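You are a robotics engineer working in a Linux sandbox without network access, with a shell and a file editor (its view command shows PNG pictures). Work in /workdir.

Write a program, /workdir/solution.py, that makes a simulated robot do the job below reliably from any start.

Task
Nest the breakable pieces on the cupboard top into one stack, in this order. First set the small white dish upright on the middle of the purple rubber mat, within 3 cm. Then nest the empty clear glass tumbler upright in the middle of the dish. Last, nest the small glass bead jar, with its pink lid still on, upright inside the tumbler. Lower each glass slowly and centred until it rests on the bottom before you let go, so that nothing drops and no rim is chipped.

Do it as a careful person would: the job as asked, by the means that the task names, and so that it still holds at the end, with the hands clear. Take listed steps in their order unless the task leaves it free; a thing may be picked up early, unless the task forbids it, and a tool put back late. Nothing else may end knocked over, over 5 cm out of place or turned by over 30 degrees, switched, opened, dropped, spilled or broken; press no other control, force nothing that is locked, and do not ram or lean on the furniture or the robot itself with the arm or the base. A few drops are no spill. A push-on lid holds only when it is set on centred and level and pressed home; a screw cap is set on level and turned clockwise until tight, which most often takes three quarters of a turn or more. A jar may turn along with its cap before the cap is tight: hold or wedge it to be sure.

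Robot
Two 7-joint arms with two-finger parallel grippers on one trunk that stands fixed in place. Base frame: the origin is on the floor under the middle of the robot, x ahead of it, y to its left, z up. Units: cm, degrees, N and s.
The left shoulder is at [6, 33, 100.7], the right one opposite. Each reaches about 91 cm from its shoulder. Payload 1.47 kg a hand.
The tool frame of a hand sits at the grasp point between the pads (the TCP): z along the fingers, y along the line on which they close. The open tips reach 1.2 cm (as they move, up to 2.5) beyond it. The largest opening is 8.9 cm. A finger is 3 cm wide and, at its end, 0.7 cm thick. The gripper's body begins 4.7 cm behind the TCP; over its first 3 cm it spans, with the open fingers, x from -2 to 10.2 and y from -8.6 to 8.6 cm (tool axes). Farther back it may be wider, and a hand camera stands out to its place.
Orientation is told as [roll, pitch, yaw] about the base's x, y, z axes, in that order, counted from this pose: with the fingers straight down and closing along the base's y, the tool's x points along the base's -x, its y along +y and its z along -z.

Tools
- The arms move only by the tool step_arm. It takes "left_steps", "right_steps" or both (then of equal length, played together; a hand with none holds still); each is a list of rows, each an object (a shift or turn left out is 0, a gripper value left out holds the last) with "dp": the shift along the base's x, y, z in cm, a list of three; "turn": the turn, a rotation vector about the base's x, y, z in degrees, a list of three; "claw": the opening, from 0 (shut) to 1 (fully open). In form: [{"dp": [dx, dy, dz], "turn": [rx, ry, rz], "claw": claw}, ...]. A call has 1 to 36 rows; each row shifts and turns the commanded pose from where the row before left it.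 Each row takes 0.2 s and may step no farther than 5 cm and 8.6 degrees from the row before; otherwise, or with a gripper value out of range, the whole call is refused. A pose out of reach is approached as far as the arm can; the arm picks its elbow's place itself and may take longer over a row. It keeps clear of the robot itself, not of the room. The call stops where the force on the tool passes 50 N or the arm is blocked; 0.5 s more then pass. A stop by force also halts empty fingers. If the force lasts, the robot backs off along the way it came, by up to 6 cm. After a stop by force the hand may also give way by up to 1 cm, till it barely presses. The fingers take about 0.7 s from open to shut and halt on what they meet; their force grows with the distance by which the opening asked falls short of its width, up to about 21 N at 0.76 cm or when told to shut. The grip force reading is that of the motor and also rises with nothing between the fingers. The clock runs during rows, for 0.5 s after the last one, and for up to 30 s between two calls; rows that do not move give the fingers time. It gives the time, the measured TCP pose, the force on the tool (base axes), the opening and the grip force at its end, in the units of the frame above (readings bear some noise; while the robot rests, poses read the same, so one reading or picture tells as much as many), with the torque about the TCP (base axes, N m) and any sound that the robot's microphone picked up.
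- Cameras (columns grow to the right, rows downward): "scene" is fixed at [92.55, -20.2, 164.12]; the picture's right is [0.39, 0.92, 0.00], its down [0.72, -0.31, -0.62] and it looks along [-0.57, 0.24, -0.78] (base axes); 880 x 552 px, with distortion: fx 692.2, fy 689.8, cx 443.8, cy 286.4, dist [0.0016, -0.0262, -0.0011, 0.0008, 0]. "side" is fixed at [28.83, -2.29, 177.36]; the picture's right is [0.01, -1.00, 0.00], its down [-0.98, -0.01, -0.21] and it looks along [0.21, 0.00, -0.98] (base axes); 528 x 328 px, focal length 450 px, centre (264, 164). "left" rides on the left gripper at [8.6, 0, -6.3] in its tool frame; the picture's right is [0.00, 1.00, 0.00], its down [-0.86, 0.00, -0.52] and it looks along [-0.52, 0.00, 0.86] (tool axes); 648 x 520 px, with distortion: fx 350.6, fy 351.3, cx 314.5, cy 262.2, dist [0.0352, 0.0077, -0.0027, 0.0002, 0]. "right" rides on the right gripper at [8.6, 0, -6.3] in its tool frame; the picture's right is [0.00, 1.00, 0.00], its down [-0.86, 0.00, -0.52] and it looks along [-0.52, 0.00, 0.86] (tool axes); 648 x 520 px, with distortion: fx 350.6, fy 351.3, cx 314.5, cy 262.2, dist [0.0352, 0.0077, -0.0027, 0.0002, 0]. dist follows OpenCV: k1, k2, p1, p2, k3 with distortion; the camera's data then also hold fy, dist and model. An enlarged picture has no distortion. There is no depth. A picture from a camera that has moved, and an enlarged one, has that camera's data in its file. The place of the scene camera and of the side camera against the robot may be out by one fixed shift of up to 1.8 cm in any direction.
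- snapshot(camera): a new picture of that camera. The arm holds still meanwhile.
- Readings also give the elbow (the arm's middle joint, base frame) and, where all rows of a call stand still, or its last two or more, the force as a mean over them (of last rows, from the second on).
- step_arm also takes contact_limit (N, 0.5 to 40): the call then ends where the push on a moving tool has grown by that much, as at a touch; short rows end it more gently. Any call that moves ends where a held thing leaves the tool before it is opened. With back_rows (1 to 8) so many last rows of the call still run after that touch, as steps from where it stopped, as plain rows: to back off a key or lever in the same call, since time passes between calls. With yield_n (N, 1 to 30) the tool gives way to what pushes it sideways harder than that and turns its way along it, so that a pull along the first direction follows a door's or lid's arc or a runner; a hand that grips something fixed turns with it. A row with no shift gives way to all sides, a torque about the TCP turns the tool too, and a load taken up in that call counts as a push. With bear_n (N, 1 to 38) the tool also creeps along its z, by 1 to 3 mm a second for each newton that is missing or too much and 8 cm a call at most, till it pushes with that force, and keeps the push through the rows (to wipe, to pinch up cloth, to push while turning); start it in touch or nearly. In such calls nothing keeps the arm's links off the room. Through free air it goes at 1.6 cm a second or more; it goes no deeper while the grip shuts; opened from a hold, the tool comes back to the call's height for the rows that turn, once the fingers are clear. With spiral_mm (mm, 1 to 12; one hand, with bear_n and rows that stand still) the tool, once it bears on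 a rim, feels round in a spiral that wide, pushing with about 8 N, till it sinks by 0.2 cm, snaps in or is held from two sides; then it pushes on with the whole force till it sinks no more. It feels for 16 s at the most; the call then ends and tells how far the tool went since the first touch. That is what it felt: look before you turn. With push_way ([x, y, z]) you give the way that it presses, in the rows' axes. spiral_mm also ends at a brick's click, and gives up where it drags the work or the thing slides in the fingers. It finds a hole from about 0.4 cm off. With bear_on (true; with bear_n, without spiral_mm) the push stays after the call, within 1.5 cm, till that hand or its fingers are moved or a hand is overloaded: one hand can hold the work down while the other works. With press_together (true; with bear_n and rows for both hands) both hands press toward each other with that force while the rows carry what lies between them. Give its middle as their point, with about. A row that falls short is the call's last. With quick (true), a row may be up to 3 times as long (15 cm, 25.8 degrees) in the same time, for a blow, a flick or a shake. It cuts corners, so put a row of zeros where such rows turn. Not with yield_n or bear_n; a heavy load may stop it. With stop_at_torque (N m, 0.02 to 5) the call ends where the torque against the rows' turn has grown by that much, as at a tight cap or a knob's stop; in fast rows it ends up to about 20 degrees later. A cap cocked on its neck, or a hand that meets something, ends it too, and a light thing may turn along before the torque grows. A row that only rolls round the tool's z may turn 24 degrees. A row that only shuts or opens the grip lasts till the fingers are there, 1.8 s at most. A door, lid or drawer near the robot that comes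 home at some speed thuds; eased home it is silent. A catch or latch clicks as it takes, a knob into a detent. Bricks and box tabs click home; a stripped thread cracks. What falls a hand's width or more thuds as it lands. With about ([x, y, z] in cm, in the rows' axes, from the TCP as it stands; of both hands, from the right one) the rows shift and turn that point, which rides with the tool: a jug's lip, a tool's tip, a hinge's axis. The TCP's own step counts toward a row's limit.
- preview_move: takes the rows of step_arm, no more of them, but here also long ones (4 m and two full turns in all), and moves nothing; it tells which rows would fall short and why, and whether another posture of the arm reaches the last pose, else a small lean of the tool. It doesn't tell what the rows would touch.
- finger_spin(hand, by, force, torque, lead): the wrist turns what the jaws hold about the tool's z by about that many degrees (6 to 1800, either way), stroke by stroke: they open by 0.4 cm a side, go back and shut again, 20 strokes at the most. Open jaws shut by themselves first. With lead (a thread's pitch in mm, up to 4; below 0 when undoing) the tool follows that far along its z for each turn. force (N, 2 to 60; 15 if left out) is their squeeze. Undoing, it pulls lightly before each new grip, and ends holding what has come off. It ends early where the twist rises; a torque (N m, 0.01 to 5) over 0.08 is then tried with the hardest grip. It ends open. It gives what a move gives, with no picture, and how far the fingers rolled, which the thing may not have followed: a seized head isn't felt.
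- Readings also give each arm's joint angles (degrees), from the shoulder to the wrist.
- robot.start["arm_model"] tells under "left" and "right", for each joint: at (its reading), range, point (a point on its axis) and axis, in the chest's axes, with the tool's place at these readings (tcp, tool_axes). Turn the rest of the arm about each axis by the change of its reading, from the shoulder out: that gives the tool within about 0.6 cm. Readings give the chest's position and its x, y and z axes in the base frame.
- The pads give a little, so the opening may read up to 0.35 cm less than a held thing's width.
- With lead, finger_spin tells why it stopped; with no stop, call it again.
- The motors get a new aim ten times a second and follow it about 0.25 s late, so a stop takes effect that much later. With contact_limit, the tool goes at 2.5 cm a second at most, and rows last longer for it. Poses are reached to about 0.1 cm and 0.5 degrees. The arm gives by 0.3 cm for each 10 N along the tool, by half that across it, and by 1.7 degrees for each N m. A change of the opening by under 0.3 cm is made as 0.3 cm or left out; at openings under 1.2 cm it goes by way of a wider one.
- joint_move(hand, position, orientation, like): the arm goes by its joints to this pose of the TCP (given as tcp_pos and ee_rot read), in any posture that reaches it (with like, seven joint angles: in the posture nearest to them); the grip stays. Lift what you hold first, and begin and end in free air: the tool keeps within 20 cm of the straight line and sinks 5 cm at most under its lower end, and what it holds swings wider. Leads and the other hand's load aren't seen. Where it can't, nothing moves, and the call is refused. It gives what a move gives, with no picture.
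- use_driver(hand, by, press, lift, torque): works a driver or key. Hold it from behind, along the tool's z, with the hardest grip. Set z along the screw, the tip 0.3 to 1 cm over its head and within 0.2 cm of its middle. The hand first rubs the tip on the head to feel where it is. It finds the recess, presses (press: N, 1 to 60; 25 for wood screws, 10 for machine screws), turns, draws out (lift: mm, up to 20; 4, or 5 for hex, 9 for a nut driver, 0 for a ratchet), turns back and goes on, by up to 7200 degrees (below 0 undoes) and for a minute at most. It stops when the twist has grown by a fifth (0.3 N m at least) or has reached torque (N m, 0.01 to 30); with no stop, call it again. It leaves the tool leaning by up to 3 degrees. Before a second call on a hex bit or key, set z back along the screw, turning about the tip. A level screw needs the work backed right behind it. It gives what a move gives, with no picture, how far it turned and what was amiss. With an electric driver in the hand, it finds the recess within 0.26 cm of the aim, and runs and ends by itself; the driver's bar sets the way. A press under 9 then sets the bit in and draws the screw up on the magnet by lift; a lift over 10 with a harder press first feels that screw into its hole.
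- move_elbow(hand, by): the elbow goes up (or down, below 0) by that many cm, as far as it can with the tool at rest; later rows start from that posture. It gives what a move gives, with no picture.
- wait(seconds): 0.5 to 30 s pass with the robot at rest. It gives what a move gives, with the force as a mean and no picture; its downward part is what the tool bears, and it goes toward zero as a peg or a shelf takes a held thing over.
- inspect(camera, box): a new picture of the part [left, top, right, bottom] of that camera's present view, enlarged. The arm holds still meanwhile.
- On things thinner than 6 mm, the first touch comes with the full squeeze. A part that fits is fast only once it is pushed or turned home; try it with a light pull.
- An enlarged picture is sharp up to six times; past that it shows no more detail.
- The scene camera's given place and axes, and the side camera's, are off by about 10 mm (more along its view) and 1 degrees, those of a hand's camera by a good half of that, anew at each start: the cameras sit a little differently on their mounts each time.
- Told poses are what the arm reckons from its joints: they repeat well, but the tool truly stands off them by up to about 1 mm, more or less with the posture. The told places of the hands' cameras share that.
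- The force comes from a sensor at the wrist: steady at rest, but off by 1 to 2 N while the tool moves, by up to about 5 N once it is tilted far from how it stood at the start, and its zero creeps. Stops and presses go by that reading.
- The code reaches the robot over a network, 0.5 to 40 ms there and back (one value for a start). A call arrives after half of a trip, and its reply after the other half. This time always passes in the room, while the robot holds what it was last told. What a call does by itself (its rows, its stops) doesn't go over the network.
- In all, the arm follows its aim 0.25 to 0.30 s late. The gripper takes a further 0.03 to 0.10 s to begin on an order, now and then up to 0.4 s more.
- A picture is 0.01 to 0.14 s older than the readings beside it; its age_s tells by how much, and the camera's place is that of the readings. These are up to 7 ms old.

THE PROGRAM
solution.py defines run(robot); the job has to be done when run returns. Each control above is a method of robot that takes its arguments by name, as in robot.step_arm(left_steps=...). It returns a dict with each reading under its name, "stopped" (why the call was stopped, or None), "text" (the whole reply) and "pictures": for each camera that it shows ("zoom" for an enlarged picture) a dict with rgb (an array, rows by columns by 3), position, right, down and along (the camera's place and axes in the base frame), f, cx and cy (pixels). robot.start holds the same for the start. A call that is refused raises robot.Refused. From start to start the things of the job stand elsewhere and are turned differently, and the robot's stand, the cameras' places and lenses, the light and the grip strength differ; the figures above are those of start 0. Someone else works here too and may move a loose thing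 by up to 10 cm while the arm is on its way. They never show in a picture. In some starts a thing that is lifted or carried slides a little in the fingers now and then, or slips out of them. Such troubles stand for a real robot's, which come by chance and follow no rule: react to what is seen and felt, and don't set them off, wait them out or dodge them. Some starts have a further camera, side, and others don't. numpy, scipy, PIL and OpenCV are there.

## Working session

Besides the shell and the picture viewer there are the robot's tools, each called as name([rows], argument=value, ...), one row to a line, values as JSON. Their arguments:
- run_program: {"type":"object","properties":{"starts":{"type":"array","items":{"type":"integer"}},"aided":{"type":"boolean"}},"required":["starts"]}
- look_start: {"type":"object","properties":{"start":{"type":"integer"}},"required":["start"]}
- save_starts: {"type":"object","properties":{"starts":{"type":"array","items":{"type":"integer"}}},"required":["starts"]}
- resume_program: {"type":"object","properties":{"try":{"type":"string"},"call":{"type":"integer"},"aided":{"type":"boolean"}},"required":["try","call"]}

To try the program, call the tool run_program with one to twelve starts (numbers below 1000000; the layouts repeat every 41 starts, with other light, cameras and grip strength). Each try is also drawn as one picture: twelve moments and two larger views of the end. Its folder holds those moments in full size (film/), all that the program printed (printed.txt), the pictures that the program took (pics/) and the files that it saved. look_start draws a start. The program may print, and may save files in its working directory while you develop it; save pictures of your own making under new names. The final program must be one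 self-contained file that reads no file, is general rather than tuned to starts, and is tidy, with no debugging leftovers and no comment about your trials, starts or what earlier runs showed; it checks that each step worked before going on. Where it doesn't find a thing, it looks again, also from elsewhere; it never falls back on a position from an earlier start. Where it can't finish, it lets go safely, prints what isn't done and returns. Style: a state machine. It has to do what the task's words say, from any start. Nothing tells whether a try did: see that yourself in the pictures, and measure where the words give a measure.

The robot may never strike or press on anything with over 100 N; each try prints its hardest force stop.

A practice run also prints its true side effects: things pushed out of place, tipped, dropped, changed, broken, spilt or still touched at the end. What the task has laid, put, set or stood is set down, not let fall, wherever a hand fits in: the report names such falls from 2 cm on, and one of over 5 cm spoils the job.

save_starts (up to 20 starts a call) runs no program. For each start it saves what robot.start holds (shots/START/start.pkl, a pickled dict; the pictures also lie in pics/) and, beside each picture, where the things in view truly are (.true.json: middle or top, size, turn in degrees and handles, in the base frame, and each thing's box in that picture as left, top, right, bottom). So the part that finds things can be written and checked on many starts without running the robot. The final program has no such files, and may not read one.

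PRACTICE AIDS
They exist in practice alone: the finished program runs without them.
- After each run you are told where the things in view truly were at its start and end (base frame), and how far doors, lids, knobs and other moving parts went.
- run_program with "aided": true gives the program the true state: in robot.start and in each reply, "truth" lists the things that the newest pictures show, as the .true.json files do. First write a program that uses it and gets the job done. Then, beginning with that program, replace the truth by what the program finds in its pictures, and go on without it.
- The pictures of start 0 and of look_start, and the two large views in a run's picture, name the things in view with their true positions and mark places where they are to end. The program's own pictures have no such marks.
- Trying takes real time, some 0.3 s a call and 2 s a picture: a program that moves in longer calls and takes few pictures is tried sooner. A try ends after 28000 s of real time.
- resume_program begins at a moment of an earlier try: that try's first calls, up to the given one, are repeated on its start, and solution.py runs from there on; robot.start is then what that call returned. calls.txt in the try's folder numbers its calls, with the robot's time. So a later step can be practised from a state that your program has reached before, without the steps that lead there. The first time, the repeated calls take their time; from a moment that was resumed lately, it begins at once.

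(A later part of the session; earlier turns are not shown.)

```bash
cd /workdir; cat dev/src/d_arm.py dev/src/e_hand.py
```

```text
# ---------------------------------------------------------------- the arms' model

FULL_OPENING = 8.89
CAMERA_PLACE = np.array([8.6, 0.0, -6.3])
CAMERA_AXES = np.array([[0.0, 1.0, 0.0], [-0.8564, 0.0, -0.5164], [-0.5164, 0.0, 0.8564]]).T
CAMERA_FIELD = np.array([0.85, 0.69])
PALM_SPHERES = np.array(
    [[0, y, -6.7, 2.2] for y in (-3, -1, 1, 3)] + [[0, y, -10, 3.0] for y in (-2.2, 2.2)]
    + [[0, y, -13.3, 3.7] for y in (-1.4, 1.4)] + [[0, 0, -17, 4.0], [0, 0, -21, 4.2], [0, 0, -25, 4.8]]
    + [[-4.2, 0, -9.8, 2.7], [0, 5, -16.5, 1.3], [0, -5, -16.5, 1.3], [6, 0, -10.2, 1.2], [9.2, 0, -8.1, 1.9]])


def tip_reach(opening):
    """How far the finger tips reach beyond the TCP; they swing on links 5.5 cm long."""
    return np.sqrt(5.5 ** 2 - (opening / 2 - 0.9) ** 2) - 3.0


def finger_spheres(opening):
    """Rows of [x, y, z, radius] in the tool frame that cover both fingers and their links."""
    face, tip = opening / 2, tip_reach(opening)
    bend = np.array([np.interp(opening, [0, 1.8, 6.1, 8.9], along) for along in ([5.4, 6, 7.7, 8.6], [-3.9, -4.2, -5.5, -6.7])])
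    knuckle = np.array([face + 1.0, tip - 4.5])
    one = [[x, face + 0.35, tip - back, 0.42] for x in (-1.15, -0.4, 0.4, 1.15) for back in (0.35, 1.1, 1.9, 2.7, 3.5)]
    one += [[0, face + 0.7, tip - back, 0.7] for back in (1.5, 2.5)]
    one += [[x, *knuckle, 1.0] for x in (-0.6, 0.6)]
    one += [[0, *(knuckle + share * (bend - [0.8, 0] - knuckle)), 1.0] for share in (0.5, 1.0)]
    return np.concatenate([one, np.array(one) * [1, -1, 1, 1]])


def load_spheres(thing):
    """Rows of [x, y, z, radius] that cover a thing."""
    kind = thing.kind
    size = min(kind.radius, kind.height) / 2.5
    heights = np.linspace(0.8 * size, kind.height - 0.8 * size, int(kind.height / size))
    rims = (kind.radius - 0.9 * size) * ring_spokes(thing.axis, int(2 * np.pi * kind.radius / size / 1.5))
    centres = (thing.foot + heights[:, None, None] * thing.axis + np.vstack([rims, np.zeros(3)])).reshape(-1, 3)
    return np.column_stack([centres, np.full(len(centres), size)])


def carried(spheres, position, axes):
    """Centres and radii of spheres that ride with the tool."""
    return position[..., None, :] + spheres[:, :3] @ np.swapaxes(axes, -1, -2), spheres[:, 3]


class Chain:
    """One arm's kinematics, for many postures at once; joint angles are in radians."""

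    def __init__(self, start, side):
        model = start["arm_model"][side]
        chest, origin = np.array(start["chest axes"]).T, np.array(start["chest position"])
        self.reference, self.limits = np.radians(model["at"]), np.radians(model["range"])
        self.points = np.array(model["point"]) @ chest.T + origin
        self.axes = unit(np.array(model["axis"]) @ chest.T)
        self.crosses = np.cross(np.eye(3), self.axes[:, None])
        self.tcp = chest @ model["tcp"] + origin
        self.tool = Rotation.from_matrix(chest @ np.array(model["tool_axes"]).T).as_matrix()
        self.shoulder = self.points[0]
        self.span = np.linalg.norm(self.points[3] - self.shoulder) + np.linalg.norm(self.points[5] - self.points[3])

    def forward(self, joints):
        """The tool's position and axes, and a point and the direction of each joint's axis."""
        rotation, shift = np.eye(3) * np.ones(joints.shape[:-1] + (1, 1)), np.zeros(joints.shape[:-1] + (3,))
        points, axes = [], []
        for index, cross in enumerate(self.crosses):
            points.append(shift + rotation @ self.points[index])
            axes.append(rotation @ self.axes[index])
            angle = (joints[..., index] - self.reference[index])[..., None, None]
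            rotation = rotation @ (np.eye(3) + np.sin(angle) * cross + (1 - np.cos(angle)) * (cross @ cross))
            shift = points[-1] - rotation @ self.points[index]
        return shift + rotation @ self.tcp, rotation @ self.tool, np.stack(points, -2), np.stack(axes, -2)

    def ready(self, azimuth):
        """The folded posture, elbow up and camera on top, that faces an azimuth."""
        joints = np.radians([0.0, -35.0, 0.0, 125.0, 0.0, 70.0, 0.0]) * np.ones(np.shape(azimuth) + (1,))
        joints[..., 0] = np.radians(azimuth) * np.sign(self.axes[0, 2])
        return joints

    def follow(self, joints, position, axes, steps):
        """Postures (N, steps, 7) on straight ways to N poses by the least joint motion, and how far they miss."""
        begin, begin_axes = self.forward(joints)[:2]
        swing = turn_between(begin_axes, axes)
        postures, miss = [], np.zeros(len(joints))
        for share in np.arange(1, steps + 1) / steps:
            goal, goal_axes = begin + share * (position - begin), turn(share * swing) @ begin_axes
            for _ in range(8 if share == 1 else 3):
                at, at_axes, points, directions = self.forward(joints)
                twist = 0.5 * np.cross(at_axes, goal_axes, axis=-2).sum(axis=-1)
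                error = np.concatenate([(goal - at) / 50, twist], axis=-1)
                columns = np.concatenate([np.cross(directions, at[:, None] - points) / 50, directions], axis=-1)
                change = columns @ np.linalg.solve(np.swapaxes(columns, 1, 2) @ columns + 3e-4 * np.eye(6), error[..., None])
                joints = joints + np.clip(change[..., 0], -0.3, 0.3)
            postures.append(joints)
            miss = np.maximum(miss, 50 * np.linalg.norm(error, axis=-1) * (1.0 if share == 1 else 0.1))
        return np.stack(postures, axis=1), miss

    def solve(self, position, axes):
        """Postures for N poses, reached from the ready posture, and how far they miss."""
        postures, miss = self.follow(self.ready(bearing(position - self.shoulder)), position, axes, 6)
        return postures[:, -1], miss

    def strain(self, joints):
        """A cost for nearing a joint's limit, the full stretch or a far backward lean; infinite past the first two."""
        points = self.forward(joints)[2]
        slack = self.span - np.linalg.norm(points[..., 5, :] - self.shoulder, axis=-1)
        room = np.degrees(np.minimum(joints - self.limits[:, 0], self.limits[:, 1] - joints)).min(axis=-1)
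        cost = 2.0 * np.clip(1 - slack / 3.0, 0, None) ** 2 + 2.0 * np.clip(1 - room / 25.0, 0, None) ** 2
        cost += np.clip(-np.degrees(joints[..., 1]) / 20.0 - 2.5, 0, None) ** 2
        return np.where((slack > 0.3) & (room > 4.0), cost, np.inf)

    def limb_spheres(self, joints):
        """Centres and radii of spheres that cover the arm from its elbow, which bulges outward, to its wrist."""
        _, _, points, directions = self.forward(joints)
        elbow, wrist, flange = points[..., 3, :], points[..., 5, :], points[..., 6, :]
        back = directions[..., 4, :] * np.sign(np.sum(directions[..., 4, :] * (elbow - wrist), axis=-1, keepdims=True))
        outward = directions[..., 3, :] * np.sign(self.shoulder[1])
        centres = [elbow - outward, elbow + 7.5 * outward, wrist + 25 * back + 7.5 * outward, wrist + 25 * back,
                   wrist + 16 * back, wrist + 8 * back, wrist, (wrist + flange) / 2]
        return np.stack(centres, axis=-2), np.array([6.5, 5.3, 5.3, 6.0, 6.5, 7.0, 7.5, 5.5])


def thing_gaps(thing, centres, radii):
    """How far spheres are from a thing, taken as a solid cylinder."""
    offset = centres - (thing.top + thing.foot) / 2
    along = offset @ thing.axis
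    outside = np.stack([np.linalg.norm(offset - along[..., None] * thing.axis, axis=-1) - thing.kind.radius,
                        np.abs(along) - thing.kind.height / 2], axis=-1)
    return np.linalg.norm(np.maximum(outside, 0), axis=-1) + np.minimum(outside.max(axis=-1), 0) - radii


def crowding(gaps, wanted):
    """A cost that grows as gaps fall under the wanted ones."""
    return 6.0 * np.sum(np.clip(1 - gaps / wanted, 0, None) ** 2, axis=-1)


# ---------------------------------------------------------------- moving a hand

ACROSS_PADS = np.array([0.0, 1.0, 0.0])
SLIDES = combinations(np.arange(0.0, 2.1, 0.2), np.arange(-0.6, 0.7, 0.2), range(-15, 16, 3)).T   # down, aside, swing
FINE_SLIDES = combinations((-0.1, 0.0, 0.1), (-0.1, 0.0, 0.1), (-1.5, 0.0, 1.5)).T


def fits_grip(opening, kind):
    return abs(opening - kind.grip) < 0.45


class Setback(Exception):
    """A step did not work out; the state machine decides how to go on."""


class NoWay(Setback):
    """No pose that would serve can be got to; nothing has moved."""


class Hand:
    """One arm with its gripper and camera."""

    def __init__(self, robot, side, readings):
        self.robot, self.side, self.readings = robot, side, readings
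        self.chain = Chain(robot.start, side)
        self.mount = np.zeros(6)
        self.load = None    # the held thing, in the tool frame
        self.likeness = None

    def read(self, name):
        return np.array(self.readings[f"{self.side}_{name}"], float)

    @property
    def pose(self):
        return self.read("tcp_pos"), Rotation.from_euler("xyz", self.read("ee_rot"), degrees=True).as_matrix() @ TOOL_DOWN

    @property
    def joints(self):
        return np.radians(self.read("joint angles"))

    @property
    def opening(self):
        return float(self.read("width"))

    def spheres(self, opening=None):
        """Rows of [x, y, z, radius] in the tool frame that cover the hand."""
        return np.vstack([PALM_SPHERES, finger_spheres(self.opening if opening is None else opening)])

    @property
    def blinds(self):
        """Spheres in the tool frame that hide things from the hand's camera."""
        fingers = finger_spheres(self.opening)
        return fingers if self.load is None else np.vstack([fingers, load_spheres(self.load)])

    def call(self, control, **arguments):
        """Use a control of the robot; gives why it stopped, or None."""
        reply = getattr(self.robot, control)(**arguments)
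        self.readings.update(reply)
        return reply["stopped"]

    def play(self, rows, **options):
        return self.call("step_arm", **{f"{self.side}_steps": rows}, **options)

    def glide(self, position, axes, pace=3.0, **options):
        """Go straight to a pose, easing in and out at up to pace cm a row; gives why it stopped, or None."""
        here, here_axes = self.pose
        shift, swing = position - here, np.degrees(turn_between(here_axes, axes))
        count = 1.5 * max(np.linalg.norm(shift) / pace, np.linalg.norm(swing) / min(2.0 * pace, 8.0))
        calls = int(count // 33) + 1
        shares = np.linspace(0, 1, int(count / calls) + 2)
        shares = np.diff(shares ** 2 * (3 - 2 * shares)) / calls
        rows = [{"dp": (share * shift).tolist(), "turn": (share * swing).tolist()} for share in shares] + [{}] * 2
        for _ in range(calls):
            stopped = self.play(rows, **options)
            if stopped:
                return stopped
        return None

    def go(self, position, axes, pace=3.0, **options):
        """Glide to a pose and make sure that the hand is there."""
        for _ in range(2):
            stopped = self.glide(position, axes, pace, **options)
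            if stopped:
                raise Setback(f"the {self.side} hand was stopped: {stopped}")
            here, here_axes = self.pose
            if np.linalg.norm(here - position) < 0.3 and np.linalg.norm(turn_between(here_axes, axes)) < np.radians(1.5):
                return
        raise Setback(f"the {self.side} hand fell short of its pose")

    def can_pass(self, poses):
        """Whether the robot itself finds straight ways through these poses within its reach and clear of itself."""
        poses = [self.pose] + list(poses)
        rows = [{"dp": (after - before).tolist(), "turn": np.degrees(turn_between(before_axes, after_axes)).tolist()}
                for (before, before_axes), (after, after_axes) in zip(poses, poses[1:])]
        return "fall short" not in self.robot.preview_move(**{f"{self.side}_steps": rows})["text"]

    def set_opening(self, opening, rows=1):
        """Bring the fingers to an opening, evenly over some rows."""
        openings = [each for each in np.linspace(self.opening, opening, rows + 1)[1:-1] if each > 1.3] + [opening]
        self.play([{"claw": float(np.clip(each / FULL_OPENING, 0, 1))} for each in openings] + [{}] * 2)

    def creep(self, shift, pace, limit):
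        """Shift at pace cm a row, ending early once the push on the tool grows by limit N; gives whether it did."""
        count = int(np.linalg.norm(shift) / pace) + 1
        for first in range(0, count, 34):
            if self.play([{"dp": (shift / count).tolist()}] * min(34, count - first) + [{}] * 2, contact_limit=limit):
                return True
        return False

    def force(self):
        """The force on the resting tool, as a mean."""
        self.call("wait", seconds=0.6)
        return self.read("force")

    def look(self):
        return View(self.robot.snapshot(camera=self.side)["pictures"][self.side], self.mount)

    def holds(self):
        return self.load is not None and fits_grip(self.opening, self.load.kind)

    def check_hold(self):
        if not self.holds():
            raise Setback(f"the {self.load.kind.name} has slipped out of the fingers")

    def take(self, thing):
        """Note how a thing that has just been gripped, and still stands, lies in the hand and looks there."""
        if not fits_grip(self.opening, thing.kind):
            raise Setback(f"the fingers closed to {self.opening:.1f} cm, not on the {thing.kind.name}")
        self.load = thing.within(*self.pose)
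        if thing.kind is not DISH:
            self.load.top[1] = 0.0
        self.note_likeness(self.look())

    def note_likeness(self, view):
        fingers = finger_spheres(self.opening)
        self.likeness = Likeness(view.within(*self.pose), self.load, (fingers[:, :3], fingers[:, 3]))

    def regard_load(self, view):
        """See whether the load has clearly sunk or swung between the pads, and note how it lies now."""
        self.check_hold()
        down, seen = unit(-self.pose[1][2] * [1, 0, 1]), view.within(*self.pose)

        def best_of(slides):
            shifts, turns = slides[:, :2] @ [down, np.cross(ACROSS_PADS, down)], turn(np.radians(slides[:, 2:]) * ACROSS_PADS)
            scores = self.likeness.match(seen, shifts, turns) - np.abs(slides) @ [0.0, 0.1, 0.01]
            return scores.max(), slides[scores.argmax()], self.load.moved(shifts[scores.argmax()], turns[scores.argmax()])

        still = best_of(np.zeros((1, 3)))[0]
        score, _, load = best_of(best_of(SLIDES)[1] + FINE_SLIDES)
        slid = score > max(still + 0.25, 0.45)
        if slid:
            print(f"The {load.kind.name} has slid in the fingers.")
            self.load = load
        self.note_likeness(view)
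        return slid


# ---------------------------------------------------------------- planning

LEAST_GAP = 0.25
CLEAR_HEIGHT = 108.0    # a TCP this high is above all that stands on the cupboard
LIFT = 3.5              # of a carried piece's foot above the cupboard top
HOVER = 2.0             # and above the rim that it is to go into


class Room:
    """What is known of the surroundings, and the planning of poses and ways in them."""

    def __init__(self, hands):
        self.hands = hands
        self.wall = None    # (direction of its normal, offset)
        self.mat = None     # [x, y, turn]
        self.things = {}    # by kind; a held thing is its hand's load instead

    def other(self, hand):
        return next(other for other in self.hands if other is not hand)

    def wall_gap(self, points):
        return self.wall[1] - points @ heading(self.wall[0])

    def settled(self, kind, place):
        """A thing as it would stand at a place: in the piece that goes below it, on the mat or on the bare top."""
        base = self.things.get(BELOW.get(kind))
        if base is not None and base.apart(place) < base.kind.radius:
            return standing(kind, place, base.foot[2] + base.kind.floor)
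        return standing(kind, place, MAT_HEIGHT if mat_distance(place, self.mat) < 0 else CUPBOARD_HEIGHT)

    def holders(self, thing):
        """The kinds of the pieces that a piece stands in, or hangs over."""
        lower = PIECES[:PIECES.index(thing.kind)]
        return tuple(kind for kind in lower if kind in self.things and self.things[kind].apart(thing.top) < kind.radius)

    def headroom(self, thing):
        """How far a piece has to rise to be clear of the cupboard top and of the pieces that it stands in."""
        return max([self.things[kind].top[2] + HOVER for kind in self.holders(thing)] + [CUPBOARD_HEIGHT + LIFT]) - thing.foot[2]

    def sees_mat(self, view):
        """Whether a picture shows the mat: enough of it to find it anew, or a part where it was."""
        mat, edge = find_mat(view), view.on_level(mat_outline(view), MAT_HEIGHT)
        self.mat = self.mat if mat is None else mat
        return len(edge) > 0 and np.mean(np.abs(mat_distance(edge, self.mat)) < 0.7) > 0.5

    def locate(self, view, kind, spheres):
        """A thing as a picture shows it: where it was, else in the piece that goes below it, else wherever it is found."""
        known, base = self.things.get(kind), self.things.get(BELOW.get(kind))
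        if known is not None:
            sighting = fit_outline(view, known, spheres)
            if sighting.sure or sighting.in_sight < 0.35:
                return sighting.thing if sighting.sure else None
        places = [] if base is None else [base.top]
        found = search(view, kind, *((self.mat, 65.0) if known is None else (known.top, 16.0)), spheres)
        if found and 0.0 < self.wall_gap(found.thing.top) < CUPBOARD_DEPTH:
            places.append(found.thing.top)
        sightings = [fit_outline(view, self.settled(kind, place), spheres) for place in places]
        best = max(sightings, key=lambda sighting: sighting.support, default=None)
        return best.thing if best and best.support >= 0.5 else None

    def observe(self, hand, view):
        """Bring the known places up to date from a hand's newest picture; gives the kinds that it shows."""
        spheres, seen = carried(hand.blinds, *hand.pose), set()
        for kind in PIECES + (BOTTLE,):
            thing = None if hand.load and hand.load.kind is kind else self.locate(view, kind, spheres)
            if thing is not None:
                self.things[kind] = thing
                seen.add(kind)
        return seen

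    def gaps(self, hand, joints, opening, load=None, touched=()):
        """Gaps (..., G) from an arm in these postures to what is around, and the G gaps that are wanted.

        The fingers and the load are meant to come close to the touched kinds of things.
        """
        position, axes = hand.chain.forward(joints)[:2]
        tool, tool_radii = carried(hand.spheres(opening), position, axes)
        limb, limb_radii = hand.chain.limb_spheres(joints)
        arm, radii = np.concatenate([limb, tool], axis=-2), np.append(limb_radii, tool_radii)
        bulk = len(limb_radii) + len(PALM_SPHERES)
        found = [(arm[..., 2] - radii - CUPBOARD_HEIGHT, 1.2), (self.wall_gap(arm) - radii, 3.5)]
        idle = self.other(hand)
        idle_parts = carried(PALM_SPHERES, *idle.pose), idle.chain.limb_spheres(idle.joints)
        for centres, sizes in idle_parts:
            apart = np.linalg.norm(arm[..., :bulk, None, :] - centres, axis=-1) - sizes - radii[:bulk, None]
            found.append((apart.min(axis=-1) - 1.0, 5.0))
        for kind, thing in self.things.items():
            gaps = thing_gaps(thing, arm, radii)
            found.append((gaps[..., :bulk], 0.8) if kind in touched else (gaps, 4.0 if kind is BOTTLE else 2.5))
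        if load is not None:
            centres, sizes = carried(load_spheres(load), position, axes)
            found.append((self.wall_gap(centres) - sizes, 3.0))
            found += [(thing_gaps(thing, centres, sizes), 2.0) for kind, thing in self.things.items() if kind not in touched]
        return np.stack([gaps.min(axis=-1) for gaps, _ in found], axis=-1), np.array([wanted for _, wanted in found])

    def pose_costs(self, hand, position, axes, opening, load=None, touched=()):
        """How awkward each of N poses is; infinite where it is out of reach or not clear."""
        joints, miss = hand.chain.solve(position, axes)
        gaps, wanted = self.gaps(hand, joints, opening, load, touched)
        cost = hand.chain.strain(joints) + crowding(gaps, wanted)
        return np.where((miss < 0.15) & np.all(gaps > LEAST_GAP, axis=-1), cost, np.inf)

    def route(self, hand, position, axes, touched=()):
        """Poses that lead a hand to a pose on a short, low and clear way; None if there is none."""
        here, here_axes = hand.pose
        rise, pull = combinations((0, 2, 4, 6, 8, 10, 12, 15, 19, 25), (0, 5, 12, 22))
        level = min(here[2], position[2]) + rise
        vias = [np.column_stack([end[:2] - pull[:, None] * heading(bearing(end - hand.chain.shoulder))[:2],
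                                 np.maximum(end[2], level)]) for end in (here, position)]
        legs = [(vias[0], here_axes, 5), (vias[1], axes, 16), (np.tile(position, (len(rise), 1)), axes, 5)]
        joints, last, costs = np.tile(hand.joints, (len(rise), 1)), here, 0.0
        least = np.minimum(self.gaps(hand, hand.joints, hand.opening, hand.load, touched)[0] - 0.1, LEAST_GAP)
        for goal, goal_axes, steps in legs:
            postures, miss = hand.chain.follow(joints, goal, np.tile(goal_axes, (len(rise), 1, 1)), steps)
            gaps, wanted = self.gaps(hand, postures, hand.opening, hand.load, touched)
            length = np.linalg.norm(goal - last, axis=-1)
            cost = length * (0.05 + np.mean(crowding(gaps, wanted) + 0.1 * hand.chain.strain(postures).clip(0, 50), axis=1))
            sound = (miss < 0.15) & np.all(gaps > least, axis=(1, 2)) & np.isfinite(hand.chain.strain(postures[:, 1:])).all(axis=1)
            joints, last, costs = postures[:, -1], goal, costs + np.where(sound, cost, np.inf)
        for index in np.argsort(costs)[:3]:
            poses = [(goal[index], goal_axes) for goal, goal_axes, _ in legs]
            if np.isfinite(costs[index]) and hand.can_pass(poses):
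                return poses
        return None

    def travel(self, hand, positions, axes, costs, touched=()):
        """Take a hand to the cheapest of these poses that it can get to; gives that pose's index."""
        costs = costs + 0.3 * np.linalg.norm(turn_between(hand.pose[1], axes), axis=-1)
        ranking = np.argsort(costs)[:np.isfinite(costs).sum()]
        for index in np.append(ranking[:5], ranking[5:65:5]):
            poses = self.route(hand, positions[index], axes[index], touched)
            if poses:
                for position, pose_axes in poses:
                    here, here_axes = hand.pose
                    if np.linalg.norm(position - here) > 0.25 or np.linalg.norm(turn_between(here_axes, pose_axes)) > 0.02:
                        hand.go(position, pose_axes, 4.5 if hand.load is None else 2.5)
                return index
        raise NoWay(f"no clear way for the {hand.side} hand")

    def face(self, hand, azimuth):
        """Swing a raised, empty hand into the ready posture that faces as near to an azimuth as is clear."""
        azimuths = azimuth + np.arange(-60.0, 61.0, 4.0)
        goals = hand.chain.ready(azimuths)
        sweeps = hand.joints + np.linspace(0, 1, 13)[1:, None] * (goals - hand.joints)[:, None]
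        gaps, wanted = self.gaps(hand, sweeps, hand.opening)
        goal = goals[np.argmin(crowding(gaps, wanted + 5.0).max(axis=1) + 0.01 * np.abs(azimuths - azimuth))]
        position, axes = hand.chain.forward(goal)[:2]
        angles = Rotation.from_matrix(axes @ TOOL_DOWN).as_euler("xyz", degrees=True)
        stopped = hand.call("joint_move", hand=hand.side, position=position.tolist(), orientation=angles.tolist(),
                            like=np.degrees(goal).tolist())
        if stopped:
            raise Setback(f"the {hand.side} hand was stopped: {stopped}")

    def fold(self, hand):
        """Draw a hand back to a ready pose, by about the way that it faces now."""
        turns = np.arange(-40.0, 41.0, 8.0)
        positions, axes = hand.chain.forward(hand.chain.ready(bearing(hand.pose[0] - hand.chain.shoulder) + turns))[:2]
        self.travel(hand, positions, axes, self.pose_costs(hand, positions, axes, hand.opening, hand.load) + 0.02 * np.abs(turns))

    def views(self, hand, points, stances, distance=34.0):
        """Pictures of some points by a raised, empty hand: one for each stance (leans, rolls) that it can get to."""
        for stance in stances:
            axes = tool_axes(bearing(points.mean(axis=0) - hand.chain.shoulder), *combinations(*stance))
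            try:
                self.travel(hand, *self.viewpoints(hand, points, axes, distance, CLEAR_HEIGHT))
            except NoWay:
                continue
            yield hand.look()

    def park(self, hand):
        """Swing a raised, empty hand out of the other's way."""
        self.face(hand, 12.0 * np.sign(hand.chain.shoulder[1]))

    def viewpoints(self, hand, points, axes, distance, lowest):
        """Poses with any of these tool axes from which the hand's camera sees the points, and their costs."""
        which, across, down, stretch = combinations(range(len(axes)), (-0.5, -0.25, 0, 0.25, 0.5),
                                                    (-0.42, -0.28, -0.14, 0, 0.15), (0.85, 1.0, 1.25, 1.6))
        axes = np.asarray(axes)[which.astype(int)]
        sight = unit(np.einsum("nij,nj->ni", axes @ CAMERA_AXES, np.column_stack([across, down, np.ones(len(down))])))
        positions = points.mean(axis=0) - (distance * stretch)[:, None] * sight - axes @ CAMERA_PLACE
        costs = self.pose_costs(hand, positions, axes, hand.opening, hand.load)
        costs += 8.0 * unseen_share(points, positions, axes, hand.blinds)
        costs += 2.0 * (across ** 2 + (down + 0.1) ** 2) + 1.5 * np.abs(np.log(stretch)) + 2.0 * (1 + sight[:, 2])
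        return positions, axes, np.where(positions[:, 2] > lowest, costs, np.inf)


def unseen_share(points, positions, axes, blinds):
    """For each pose of a hand, the share of the points that is hidden from its camera or out of its picture."""
    eyes = positions + axes @ CAMERA_PLACE
    local = (points - eyes[:, None]) @ axes @ CAMERA_AXES
    outside = np.any(np.abs(local[..., :2]) > CAMERA_FIELD * local[..., 2:], axis=-1)
    return np.mean(outside | hidden(eyes, points, *carried(blinds, positions, axes)), axis=1)
```

```bash
cd /workdir; cat dev/src/f_grasp.py dev/src/g_job.py
```

```text
# ---------------------------------------------------------------- grasps

HALF_FINGER = 1.5
DISH_FLARE = 22.0
STANDOFF = 10.0     # back from the grasp, to look


@dataclass
class Grasps:
    """Ways to hold a piece: the TCP's place from the middle of its top, the tool's axes and its way in."""
    offsets: np.ndarray
    axes: np.ndarray
    entries: np.ndarray
    costs: np.ndarray


def dish_grasps():
    """Pinches of the flared wall, 2 cm deep, with the fingers swung sideways along it by more or less."""
    roll, swing = combinations((90, -90), np.radians([0, 15, -15, 30, -30, 45, -45]))
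    square = tool_axes(0.0, DISH_FLARE, roll)
    along, down = square[..., 0], square[..., 2]
    deepest = tip_reach(DISH.grip) * np.cos(swing) + HALF_FINGER * np.abs(np.sin(swing))
    offsets = [DISH.grip / 2 - DISH.ring, 0, 0] + (2.0 - deepest)[:, None] * down - 0.8 * np.sin(swing)[:, None] * along
    return Grasps(offsets, square @ turn(swing[:, None] * [0, 1, 0]), down, 3.0 * np.abs(swing))


def tumbler_grasps():
    """Grips across the mouth, as deep as the palm allows."""
    lean, roll = combinations(np.radians(np.arange(0, 61, 10)), (0, 180))
    axes = tool_axes(0.0, np.degrees(lean), roll)
    depth = np.minimum(2.4, TUMBLER.radius * (1.05 - np.sin(lean)) / np.cos(lean))
    return Grasps(-depth[:, None] * UP, axes, axes[..., 2], 2.0 * lean ** 2 + (roll > 0) * (0.7 + 2.0 * lean))


def jar_grasps():
    """Grips of the lid that keep the fingers' lowest corners above the tumbler's rim in the end."""
    lean, roll = combinations(np.radians(np.arange(0, 61, 10)), (0, 180))
    axes = tool_axes(0.0, np.degrees(lean), roll)
    corner = tip_reach(JAR.grip) * axes[..., 2] + HALF_FINGER * np.cross([0, 1, 0], axes[..., 2])
    behind = np.minimum(0.5 / np.tan(2 * lean + 1e-6), HALF_FINGER)
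    offsets = -1.3 * UP - behind[:, None] * [1, 0, 0] - corner
    return Grasps(offsets, axes, axes[..., 2], 2.5 * lean ** 2 + (roll > 0) * (0.7 + 2.0 * lean))


GRASPS = {DISH: dish_grasps(), TUMBLER: tumbler_grasps(), JAR: jar_grasps()}


def rated_grasps(room, hand, thing, goal, tried):
    """The grasps from all sides, at what they cost a hand to take the thing and to set it at its goal.

    Grasps near a pose that has been tried before cost more.
    """
    kind, plain, turns = thing.kind, GRASPS[thing.kind], spins(10.0)
    offsets, entries = (np.einsum("sij,gj->gsi", turns, each).reshape(-1, 3) for each in (plain.offsets, plain.entries))
    axes = (turns @ plain.axes[:, None]).reshape(-1, 3, 3)

    def costs_at(piece, shift=0.0):
        return room.pose_costs(hand, piece.top + offsets + shift, axes, kind.gape, touched=(kind, *room.holders(piece)))

    take = costs_at(thing) + 0.3 * (costs_at(thing, room.headroom(thing) * UP) + costs_at(thing, -STANDOFF * entries))
    take += 4.0 * unseen_share(thing.rim, thing.top + offsets - STANDOFF * entries, axes, finger_spheres(kind.gape))
    for old_position, old_axes in tried:
        near = np.linalg.norm(thing.top + offsets - old_position, axis=-1) < 3.0
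        take += 1.5 * near * (np.linalg.norm(turn_between(old_axes, axes), axis=-1) < 0.5)
    put = (costs_at(goal) + 0.3 * costs_at(goal, STANDOFF * UP)).reshape(-1, len(turns)).min(axis=1)
    return Grasps(offsets, axes, entries, take + np.repeat(put + plain.costs, len(turns)))


# ---------------------------------------------------------------- the state machine

MOST_STATES = 130
MOST_SETBACKS = 12
MOST_RETRIES = 4    # with one grip
OFF_CENTRE = {DISH: 2.0, TUMBLER: 1.0, JAR: 1.0}
STEPS = {DISH: "set the dish on the middle of the mat", TUMBLER: "nest the tumbler in the dish",
         JAR: "nest the jar in the tumbler"}

# Stances (leans, rolls) of a hand that looks down on the cupboard.
CALIBRATING = (((35, 50), (0,)), ((5, 15, 30, 45), (-70, -50)), ((5, 15, 30, 45), (70, 50)))
SURVEYING = (((25, 35, 45, 55, 65), (0,)),)
CHECKING = (((15, 30, 45), (-30, 0, 30)), ((15, 30, 45), (-70, -50)), ((15, 30, 45), (70, 50)))


class Job:
    """Each state is a method that gives the next state, or None to finish; a Setback leads to recover."""

    def __init__(self, robot):
        readings = dict(robot.start)
        self.robot = robot
        self.hands = [Hand(robot, side, readings) for side in ("left", "right")]
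        self.room = Room(self.hands)
        self.uncalibrated = list(self.hands)
        self.stacked = 0        # pieces that were seen in their place
        self.origins = {}       # where each thing was first seen
        self.setbacks = []      # the side of the hand that met each one
        self.tried = []         # poses of the grasps so far
        self.hand = None        # the hand that is out of its parking place
        self.kind = None        # the piece that is being moved
        self.grasp = None       # its offset, axes and entry
        self.retries = 0        # setbacks since it was gripped
        self.aside = False      # whether it goes back to its origin instead of into the stack
        self.base_seen = False  # whether its place was seen since the hand last set out for it

    def run(self):
        state = self.orient
        for _ in range(MOST_STATES):
            try:
                state = state()
            except (Setback, self.robot.Refused) as setback:
                print(f"Setback in {state.__name__}: {setback}")
                self.setbacks.append(self.hand and self.hand.side)
                state = self.recover
            if state is None:
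                break
        self.finish()

    def goal(self):
        """The piece that is being moved, as it is to stand."""
        return self.origins[self.kind] if self.aside else self.stack_place(self.kind)

    def stack_place(self, kind):
        return standing(kind, self.room.mat, MAT_HEIGHT) if kind is DISH else nested(kind, self.room.things[BELOW[kind]])

    def count_stacked(self):
        for count, kind in enumerate(PIECES):
            thing = self.room.things.get(kind)
            if thing is None or thing.apart(self.stack_place(kind).top) > OFF_CENTRE[kind]:
                return count
        return len(PIECES)

    def employ(self, hand, place):
        """Make this the hand at work, with the other one parked; from its own parking place it turns toward a place."""
        if self.hand is not hand:
            self.dismiss()
            self.hand = hand
            self.room.face(hand, bearing(place[:2] - hand.chain.shoulder[:2]))

    def dismiss(self):
        if self.hand is not None:
            self.room.fold(self.hand)
            self.room.park(self.hand)
            self.hand = None

    def nearest_hand(self, place):
        return min(self.hands, key=lambda hand: np.linalg.norm(place[:2] - hand.chain.shoulder[:2])
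                   + 15.0 * self.setbacks.count(hand.side) - 10.0 * (hand is self.hand))

    # ------------------------------------------------------------ getting to know the place

    def orient(self):
        """Find the mat and the wall; failing that, look again with the hands turned on the spot."""
        views = [View(self.robot.start["pictures"][name]) for name in ("left", "right", "scene")]
        for _ in range(4):
            mat = next((mat for mat in map(find_mat, views) if mat is not None), None)
            wall = None if mat is None else find_wall(views, mat, np.array([hand.chain.shoulder for hand in self.hands]))
            if wall is not None:
                self.room.mat, self.room.wall = mat, wall
                for hand in self.hands:
                    self.room.park(hand)
                return self.calibrate
            for hand in self.hands:
                position, axes = hand.pose
                hand.go(position + 2.0 * UP, turn(-np.sign(hand.joints[6]) * hand.chain.forward(hand.joints)[3][6]) @ axes)
            views = [hand.look() for hand in self.hands] + [View(self.robot.snapshot(camera="scene")["pictures"]["scene"])]
        raise Setback("the mat or the cupboard's edges were not found")

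    def calibrate(self):
        """Learn how a hand's camera truly sits, from differently turned views of the mat."""
        if not self.uncalibrated:
            return self.choose
        room, hand = self.room, min(self.uncalibrated, key=lambda hand: hand is not self.hand)
        self.employ(hand, room.mat)
        pictures = [view.picture for view in room.views(hand, mat_points(room.mat), CALIBRATING) if room.sees_mat(view)]
        if len(pictures) < 2:
            raise Setback(f"the {hand.side} camera got too few views of the mat")
        mount, mat, misfit = fit_mount(pictures, room.mat)
        if misfit > 0.06:
            raise Setback(f"the {hand.side} camera's views of the mat do not agree")
        hand.mount, room.mat = mount, mat
        self.uncalibrated.remove(hand)
        room.wall = refine_wall([View(picture, mount) for picture in pictures], mat, room.wall)
        return self.calibrate

    def survey(self):
        """Look over the cupboard top, first widely and then part by part, until all things are found."""
        room = self.room
        back, along = heading(room.wall[0]), heading(room.wall[0] - 90.0)
        middle = np.append(room.mat[:2], CUPBOARD_HEIGHT + 8.0)
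        wide = [(23.0, shift, 22.0, 48.0) for shift in (20.0, 40.0, -5.0)]
        close = [(gap, shift, 13.0, 34.0) for shift in (25.0, 45.0, 5.0, -15.0) for gap in (34.0, 14.0)]
        for number, (gap, shift, half, distance) in enumerate(wide + close):
            centre = middle + (room.wall_gap(middle) - gap) * back + shift * along
            points = centre + half * combinations((-1, 0, 1), (-1, 0, 1)).T @ [along, back]
            hand = self.nearest_hand(centre)
            self.employ(hand, centre)
            for view in room.views(hand, points, SURVEYING, distance):
                room.observe(hand, view)
            if all(kind in room.things for kind in PIECES) and (BOTTLE in room.things or number >= 1):
                return self.choose
        raise Setback("not found: " + ", ".join(kind.name for kind in PIECES if kind not in room.things))

    # ------------------------------------------------------------ taking a piece

    def choose(self):
        """Pick the next piece; one that stands in it or on its place is put back first."""
        room = self.room
        if any(kind not in room.things for kind in PIECES):
            return self.survey
        self.origins = {**room.things, **self.origins}
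        self.stacked = self.count_stacked()
        if self.stacked == len(PIECES):
            return None
        due = PIECES[self.stacked]
        places = room.things[due].top, self.stack_place(due).top
        in_the_way = [kind for kind in PIECES[self.stacked + 1:]
                      if min(room.things[kind].apart(place) for place in places) < kind.radius + due.radius - 0.5]
        self.kind, self.aside = ([due] + in_the_way)[-1], bool(in_the_way)
        return self.reach

    def reach(self):
        """Pick a hand and a grasp, and bring the hand to where it looks along that grasp."""
        room, thing = self.room, self.room.things[self.kind]
        self.dismiss()
        rated = {hand: rated_grasps(room, hand, thing, self.goal(), self.tried) for hand in self.hands}
        hand = min(rated, key=lambda hand: rated[hand].costs.min() + self.setbacks.count(hand.side))
        grasps = rated[hand]
        if not np.isfinite(grasps.costs.min()):
            raise Setback(f"no hand can reach the {self.kind.name} and its place")
        self.employ(hand, thing.top)
        hand.set_opening(self.kind.gape)
        index = room.travel(hand, thing.top + grasps.offsets - STANDOFF * grasps.entries, grasps.axes, grasps.costs)
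        self.grasp = grasps.offsets[index], grasps.axes[index], grasps.entries[index]
        self.tried.append((thing.top + grasps.offsets[index], grasps.axes[index]))
        return self.approach

    def approach(self):
        """Close in on the piece in stages, looking before each."""
        room, hand, kind = self.room, self.hand, self.kind
        offset, axes, entry = self.grasp
        for back, tolerance in ((0.55 * STANDOFF, 1.5), (0.0, 0.6)):
            before = room.things[kind]
            seen = kind in room.observe(hand, hand.look())
            if not seen or room.things[kind].apart(before.top) > tolerance:
                print(f"The {kind.name} does not show where it was; planning anew.")
                hand.creep(-2.0 * entry, 0.5, 4.0)
                return self.choose if seen else self.look_again
            hand.go(room.things[kind].top + offset - back * entry, axes, 0.8, contact_limit=4.0)
        return self.grip

    def look_again(self):
        """Look from above at the surroundings of a piece that may not be where it was."""
        room, hand, kind = self.room, self.hand, self.kind
        hand.set_opening(FULL_OPENING)
        views = room.views(hand, room.things[kind].top + 11.0 * ring_spokes(UP, 8), CHECKING)
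        if any(kind in room.observe(hand, view) for view in views):
            return self.choose
        del room.things[kind]
        raise Setback(f"the {kind.name} is no longer where it was")

    def grip(self):
        """Close the fingers, lift the piece and make sure that it came along."""
        room, hand, kind = self.room, self.hand, self.kind
        empty = hand.force()[2]
        hand.set_opening(kind.grip - 1.0, rows=5)
        hand.take(room.things[kind])
        self.retries, self.base_seen = 0, False
        position, axes = hand.pose
        hand.go(position + room.headroom(room.things.pop(kind)) * UP, axes, 0.8)
        if empty - hand.force()[2] < 0.5 * kind.weight:
            raise Setback(f"the hand does not feel the weight of the {kind.name}")
        hand.regard_load(hand.look())
        return self.carry

    # ------------------------------------------------------------ setting it down

    def carry(self):
        """Bring the piece, upright, to just above its place."""
        room, hand, goal = self.room, self.hand, self.goal()
        axes = spins(10.0) @ righted(hand.pose[1], hand.load)
        setting = goal.top - axes @ hand.load.top
        hovering = setting + room.headroom(goal) * UP
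        costs = sum(room.pose_costs(hand, positions, axes, self.kind.gape, touched=room.holders(goal))
                    for positions in (setting, hovering))
        room.travel(hand, hovering, axes, costs)
        return self.centre

    def centre(self):
        """Look at the piece and at its place, and set the one upright over the middle of the other."""
        hand = self.hand
        before, view = self.goal(), hand.look()
        hand.regard_load(view)
        if not (self.sees_base(view) or self.base_seen):
            return self.seek_base
        if not self.aside and self.count_stacked() < PIECES.index(self.kind):
            print(f"The stack is out of place; putting the {self.kind.name} back.")
            self.aside = True
        position, axes = self.setting_pose()
        if self.goal().apart(before.top) > 1.5 or np.linalg.norm(turn_between(hand.pose[1], axes)) > 0.15:
            return self.carry
        hand.go(position + self.room.headroom(self.goal()) * UP, axes, 0.5)
        return self.lower

    def setting_pose(self):
        axes = righted(self.hand.pose[1], self.hand.load)
        return self.goal().top - axes @ self.hand.load.top, axes

    def height_left(self):
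        return self.hand.pose[0][2] - self.setting_pose()[0][2]

    def sees_base(self, view):
        """Whether a picture shows the place for the piece, which is then known anew."""
        seen = self.room.observe(self.hand, view)
        return self.aside or (self.room.sees_mat(view) if self.kind is DISH else BELOW[self.kind] in seen)

    def seek_base(self):
        """Hold the piece aside to get a view of its place: first from close by, then from farther off."""
        room, hand = self.room, self.hand
        lowest = hand.pose[0][2] - 0.5
        for distance, margin in ((22.0, 0.0), (30.0, 6.0), (38.0, 10.0)):
            points = mat_points(room.mat) if self.kind is DISH else room.things[BELOW[self.kind]].rim
            points = points + margin * unit(points - points.mean(axis=0) + 1e-6)
            axes = turn(np.radians([[0.0], [-30.0], [30.0]]) * UP) @ hand.pose[1]
            room.travel(hand, *room.viewpoints(hand, points, axes, distance, lowest))
            if self.sees_base(hand.look()):
                self.base_seen = True
                return self.carry
        raise Setback(f"the place for the {self.kind.name} was not found")

    def lower(self):
        """Lower the piece slowly until what lies below it bears its weight, at the height where it should."""
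        hand, kind = self.hand, self.kind
        free = hand.force()
        for _ in range(8):
            left = self.height_left()
            if not (left > 0.7 and hand.creep(-(left - 0.5) * UP, 0.2, 2.5)):
                hand.creep(-(self.height_left() + 0.55) * UP, 0.05, 1.5)
            for _ in range(3):
                hand.play([{"dp": [0.0, 0.0, -0.04]}] * 2 + [{}] * 2)
                push, left = hand.force() - free, self.height_left()
                if push[2] > kind.weight:
                    break
            hand.check_hold()
            borne = push[2] > 0.7 * kind.weight
            if borne and left < (2.0 if self.aside else 0.45):
                return self.release
            if (borne or left < -0.5) and not hand.regard_load(hand.look()):
                raise Setback(f"the {kind.name} came to rest {left:.1f} cm too high" if borne else f"nothing bears the {kind.name}")
            if np.linalg.norm(push[:2]) > 1.0:
                hand.play([{"dp": (0.1 * unit(push * [1, 1, 0])).tolist()}, {}, {}])
        raise Setback(f"the {kind.name} did not come to rest")

    def release(self):
        """Open the fingers slowly and raise them clear."""
        hand = self.hand
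        held, hand.load = hand.load.moved(*hand.pose), None
        self.room.things[held.kind] = self.room.settled(held.kind, held.top)
        hand.set_opening(held.kind.gape, rows=5)
        if hand.creep(6.0 * UP, 0.5, 4.0):
            raise Setback(f"the fingers caught on the {held.kind.name}")
        return self.verify

    def verify(self):
        """Look at the stack and count the pieces that are in their place."""
        room, hand = self.room, self.hand
        hand.set_opening(FULL_OPENING)
        wanted, seen, mat_seen = set(PIECES[:PIECES.index(self.kind) + 1]), set(), False
        for view in room.views(hand, mat_points(room.mat), CHECKING):
            mat_seen |= room.sees_mat(view)
            seen |= room.observe(hand, view)
            if mat_seen and wanted <= seen:
                break
        for kind in wanted - seen:
            del room.things[kind]
        self.stacked = self.count_stacked()
        if self.stacked < len(wanted) and not self.aside:
            raise Setback(f"the {PIECES[self.stacked].name} was not seen in its place")
        return self.choose

    # ------------------------------------------------------------ when things go wrong, and the end

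    def recover(self):
        """Get the hand clear and look again."""
        hand = self.hand
        if hand is not None and hand.holds():
            self.retries += 1
            return self.retry if self.retries <= MOST_RETRIES else None
        if self.room.wall is None or len(self.setbacks) >= MOST_SETBACKS:
            return None
        if hand is None:
            return self.calibrate
        if hand.load is not None:
            self.release()
        elif self.kind is not None and hand.pose[0][2] < CLEAR_HEIGHT - 10.0:
            hand.set_opening(max(self.kind.gape, hand.opening), rows=3)
            hand.creep(6.0 * UP, 0.5, 6.0)
        return self.look_again if self.kind in self.room.things else self.calibrate

    def retry(self):
        """Raise the piece that is still held; it is tried once more, and after that put back to be taken anew."""
        hand = self.hand
        hand.creep(max(self.room.headroom(hand.load.moved(*hand.pose)), 0.0) * UP, 0.3, 6.0)
        self.aside, self.base_seen = self.aside or self.retries > 1, False
        return self.carry

    def finish(self):
        """Set a piece that is still held down on what is under it, draw the hand back and report."""
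        hand = self.hand
        try:
            if hand is not None and hand.holds():
                hand.creep((CUPBOARD_HEIGHT - 2.0 - hand.load.moved(*hand.pose).foot[2]) * UP, 0.15, 2.5)
            if hand is not None and hand.load is not None:
                self.release()
            self.dismiss()
        except (Setback, self.robot.Refused) as setback:
            print(f"The hand was not drawn back: {setback}")
        undone = [STEPS[kind] for kind in PIECES[self.stacked:]]
        print("Not done: " + "; ".join(undone) + "." if undone else "Done: dish, tumbler and jar are nested on the mat.")


def run(robot):
    Job(robot).run()
```

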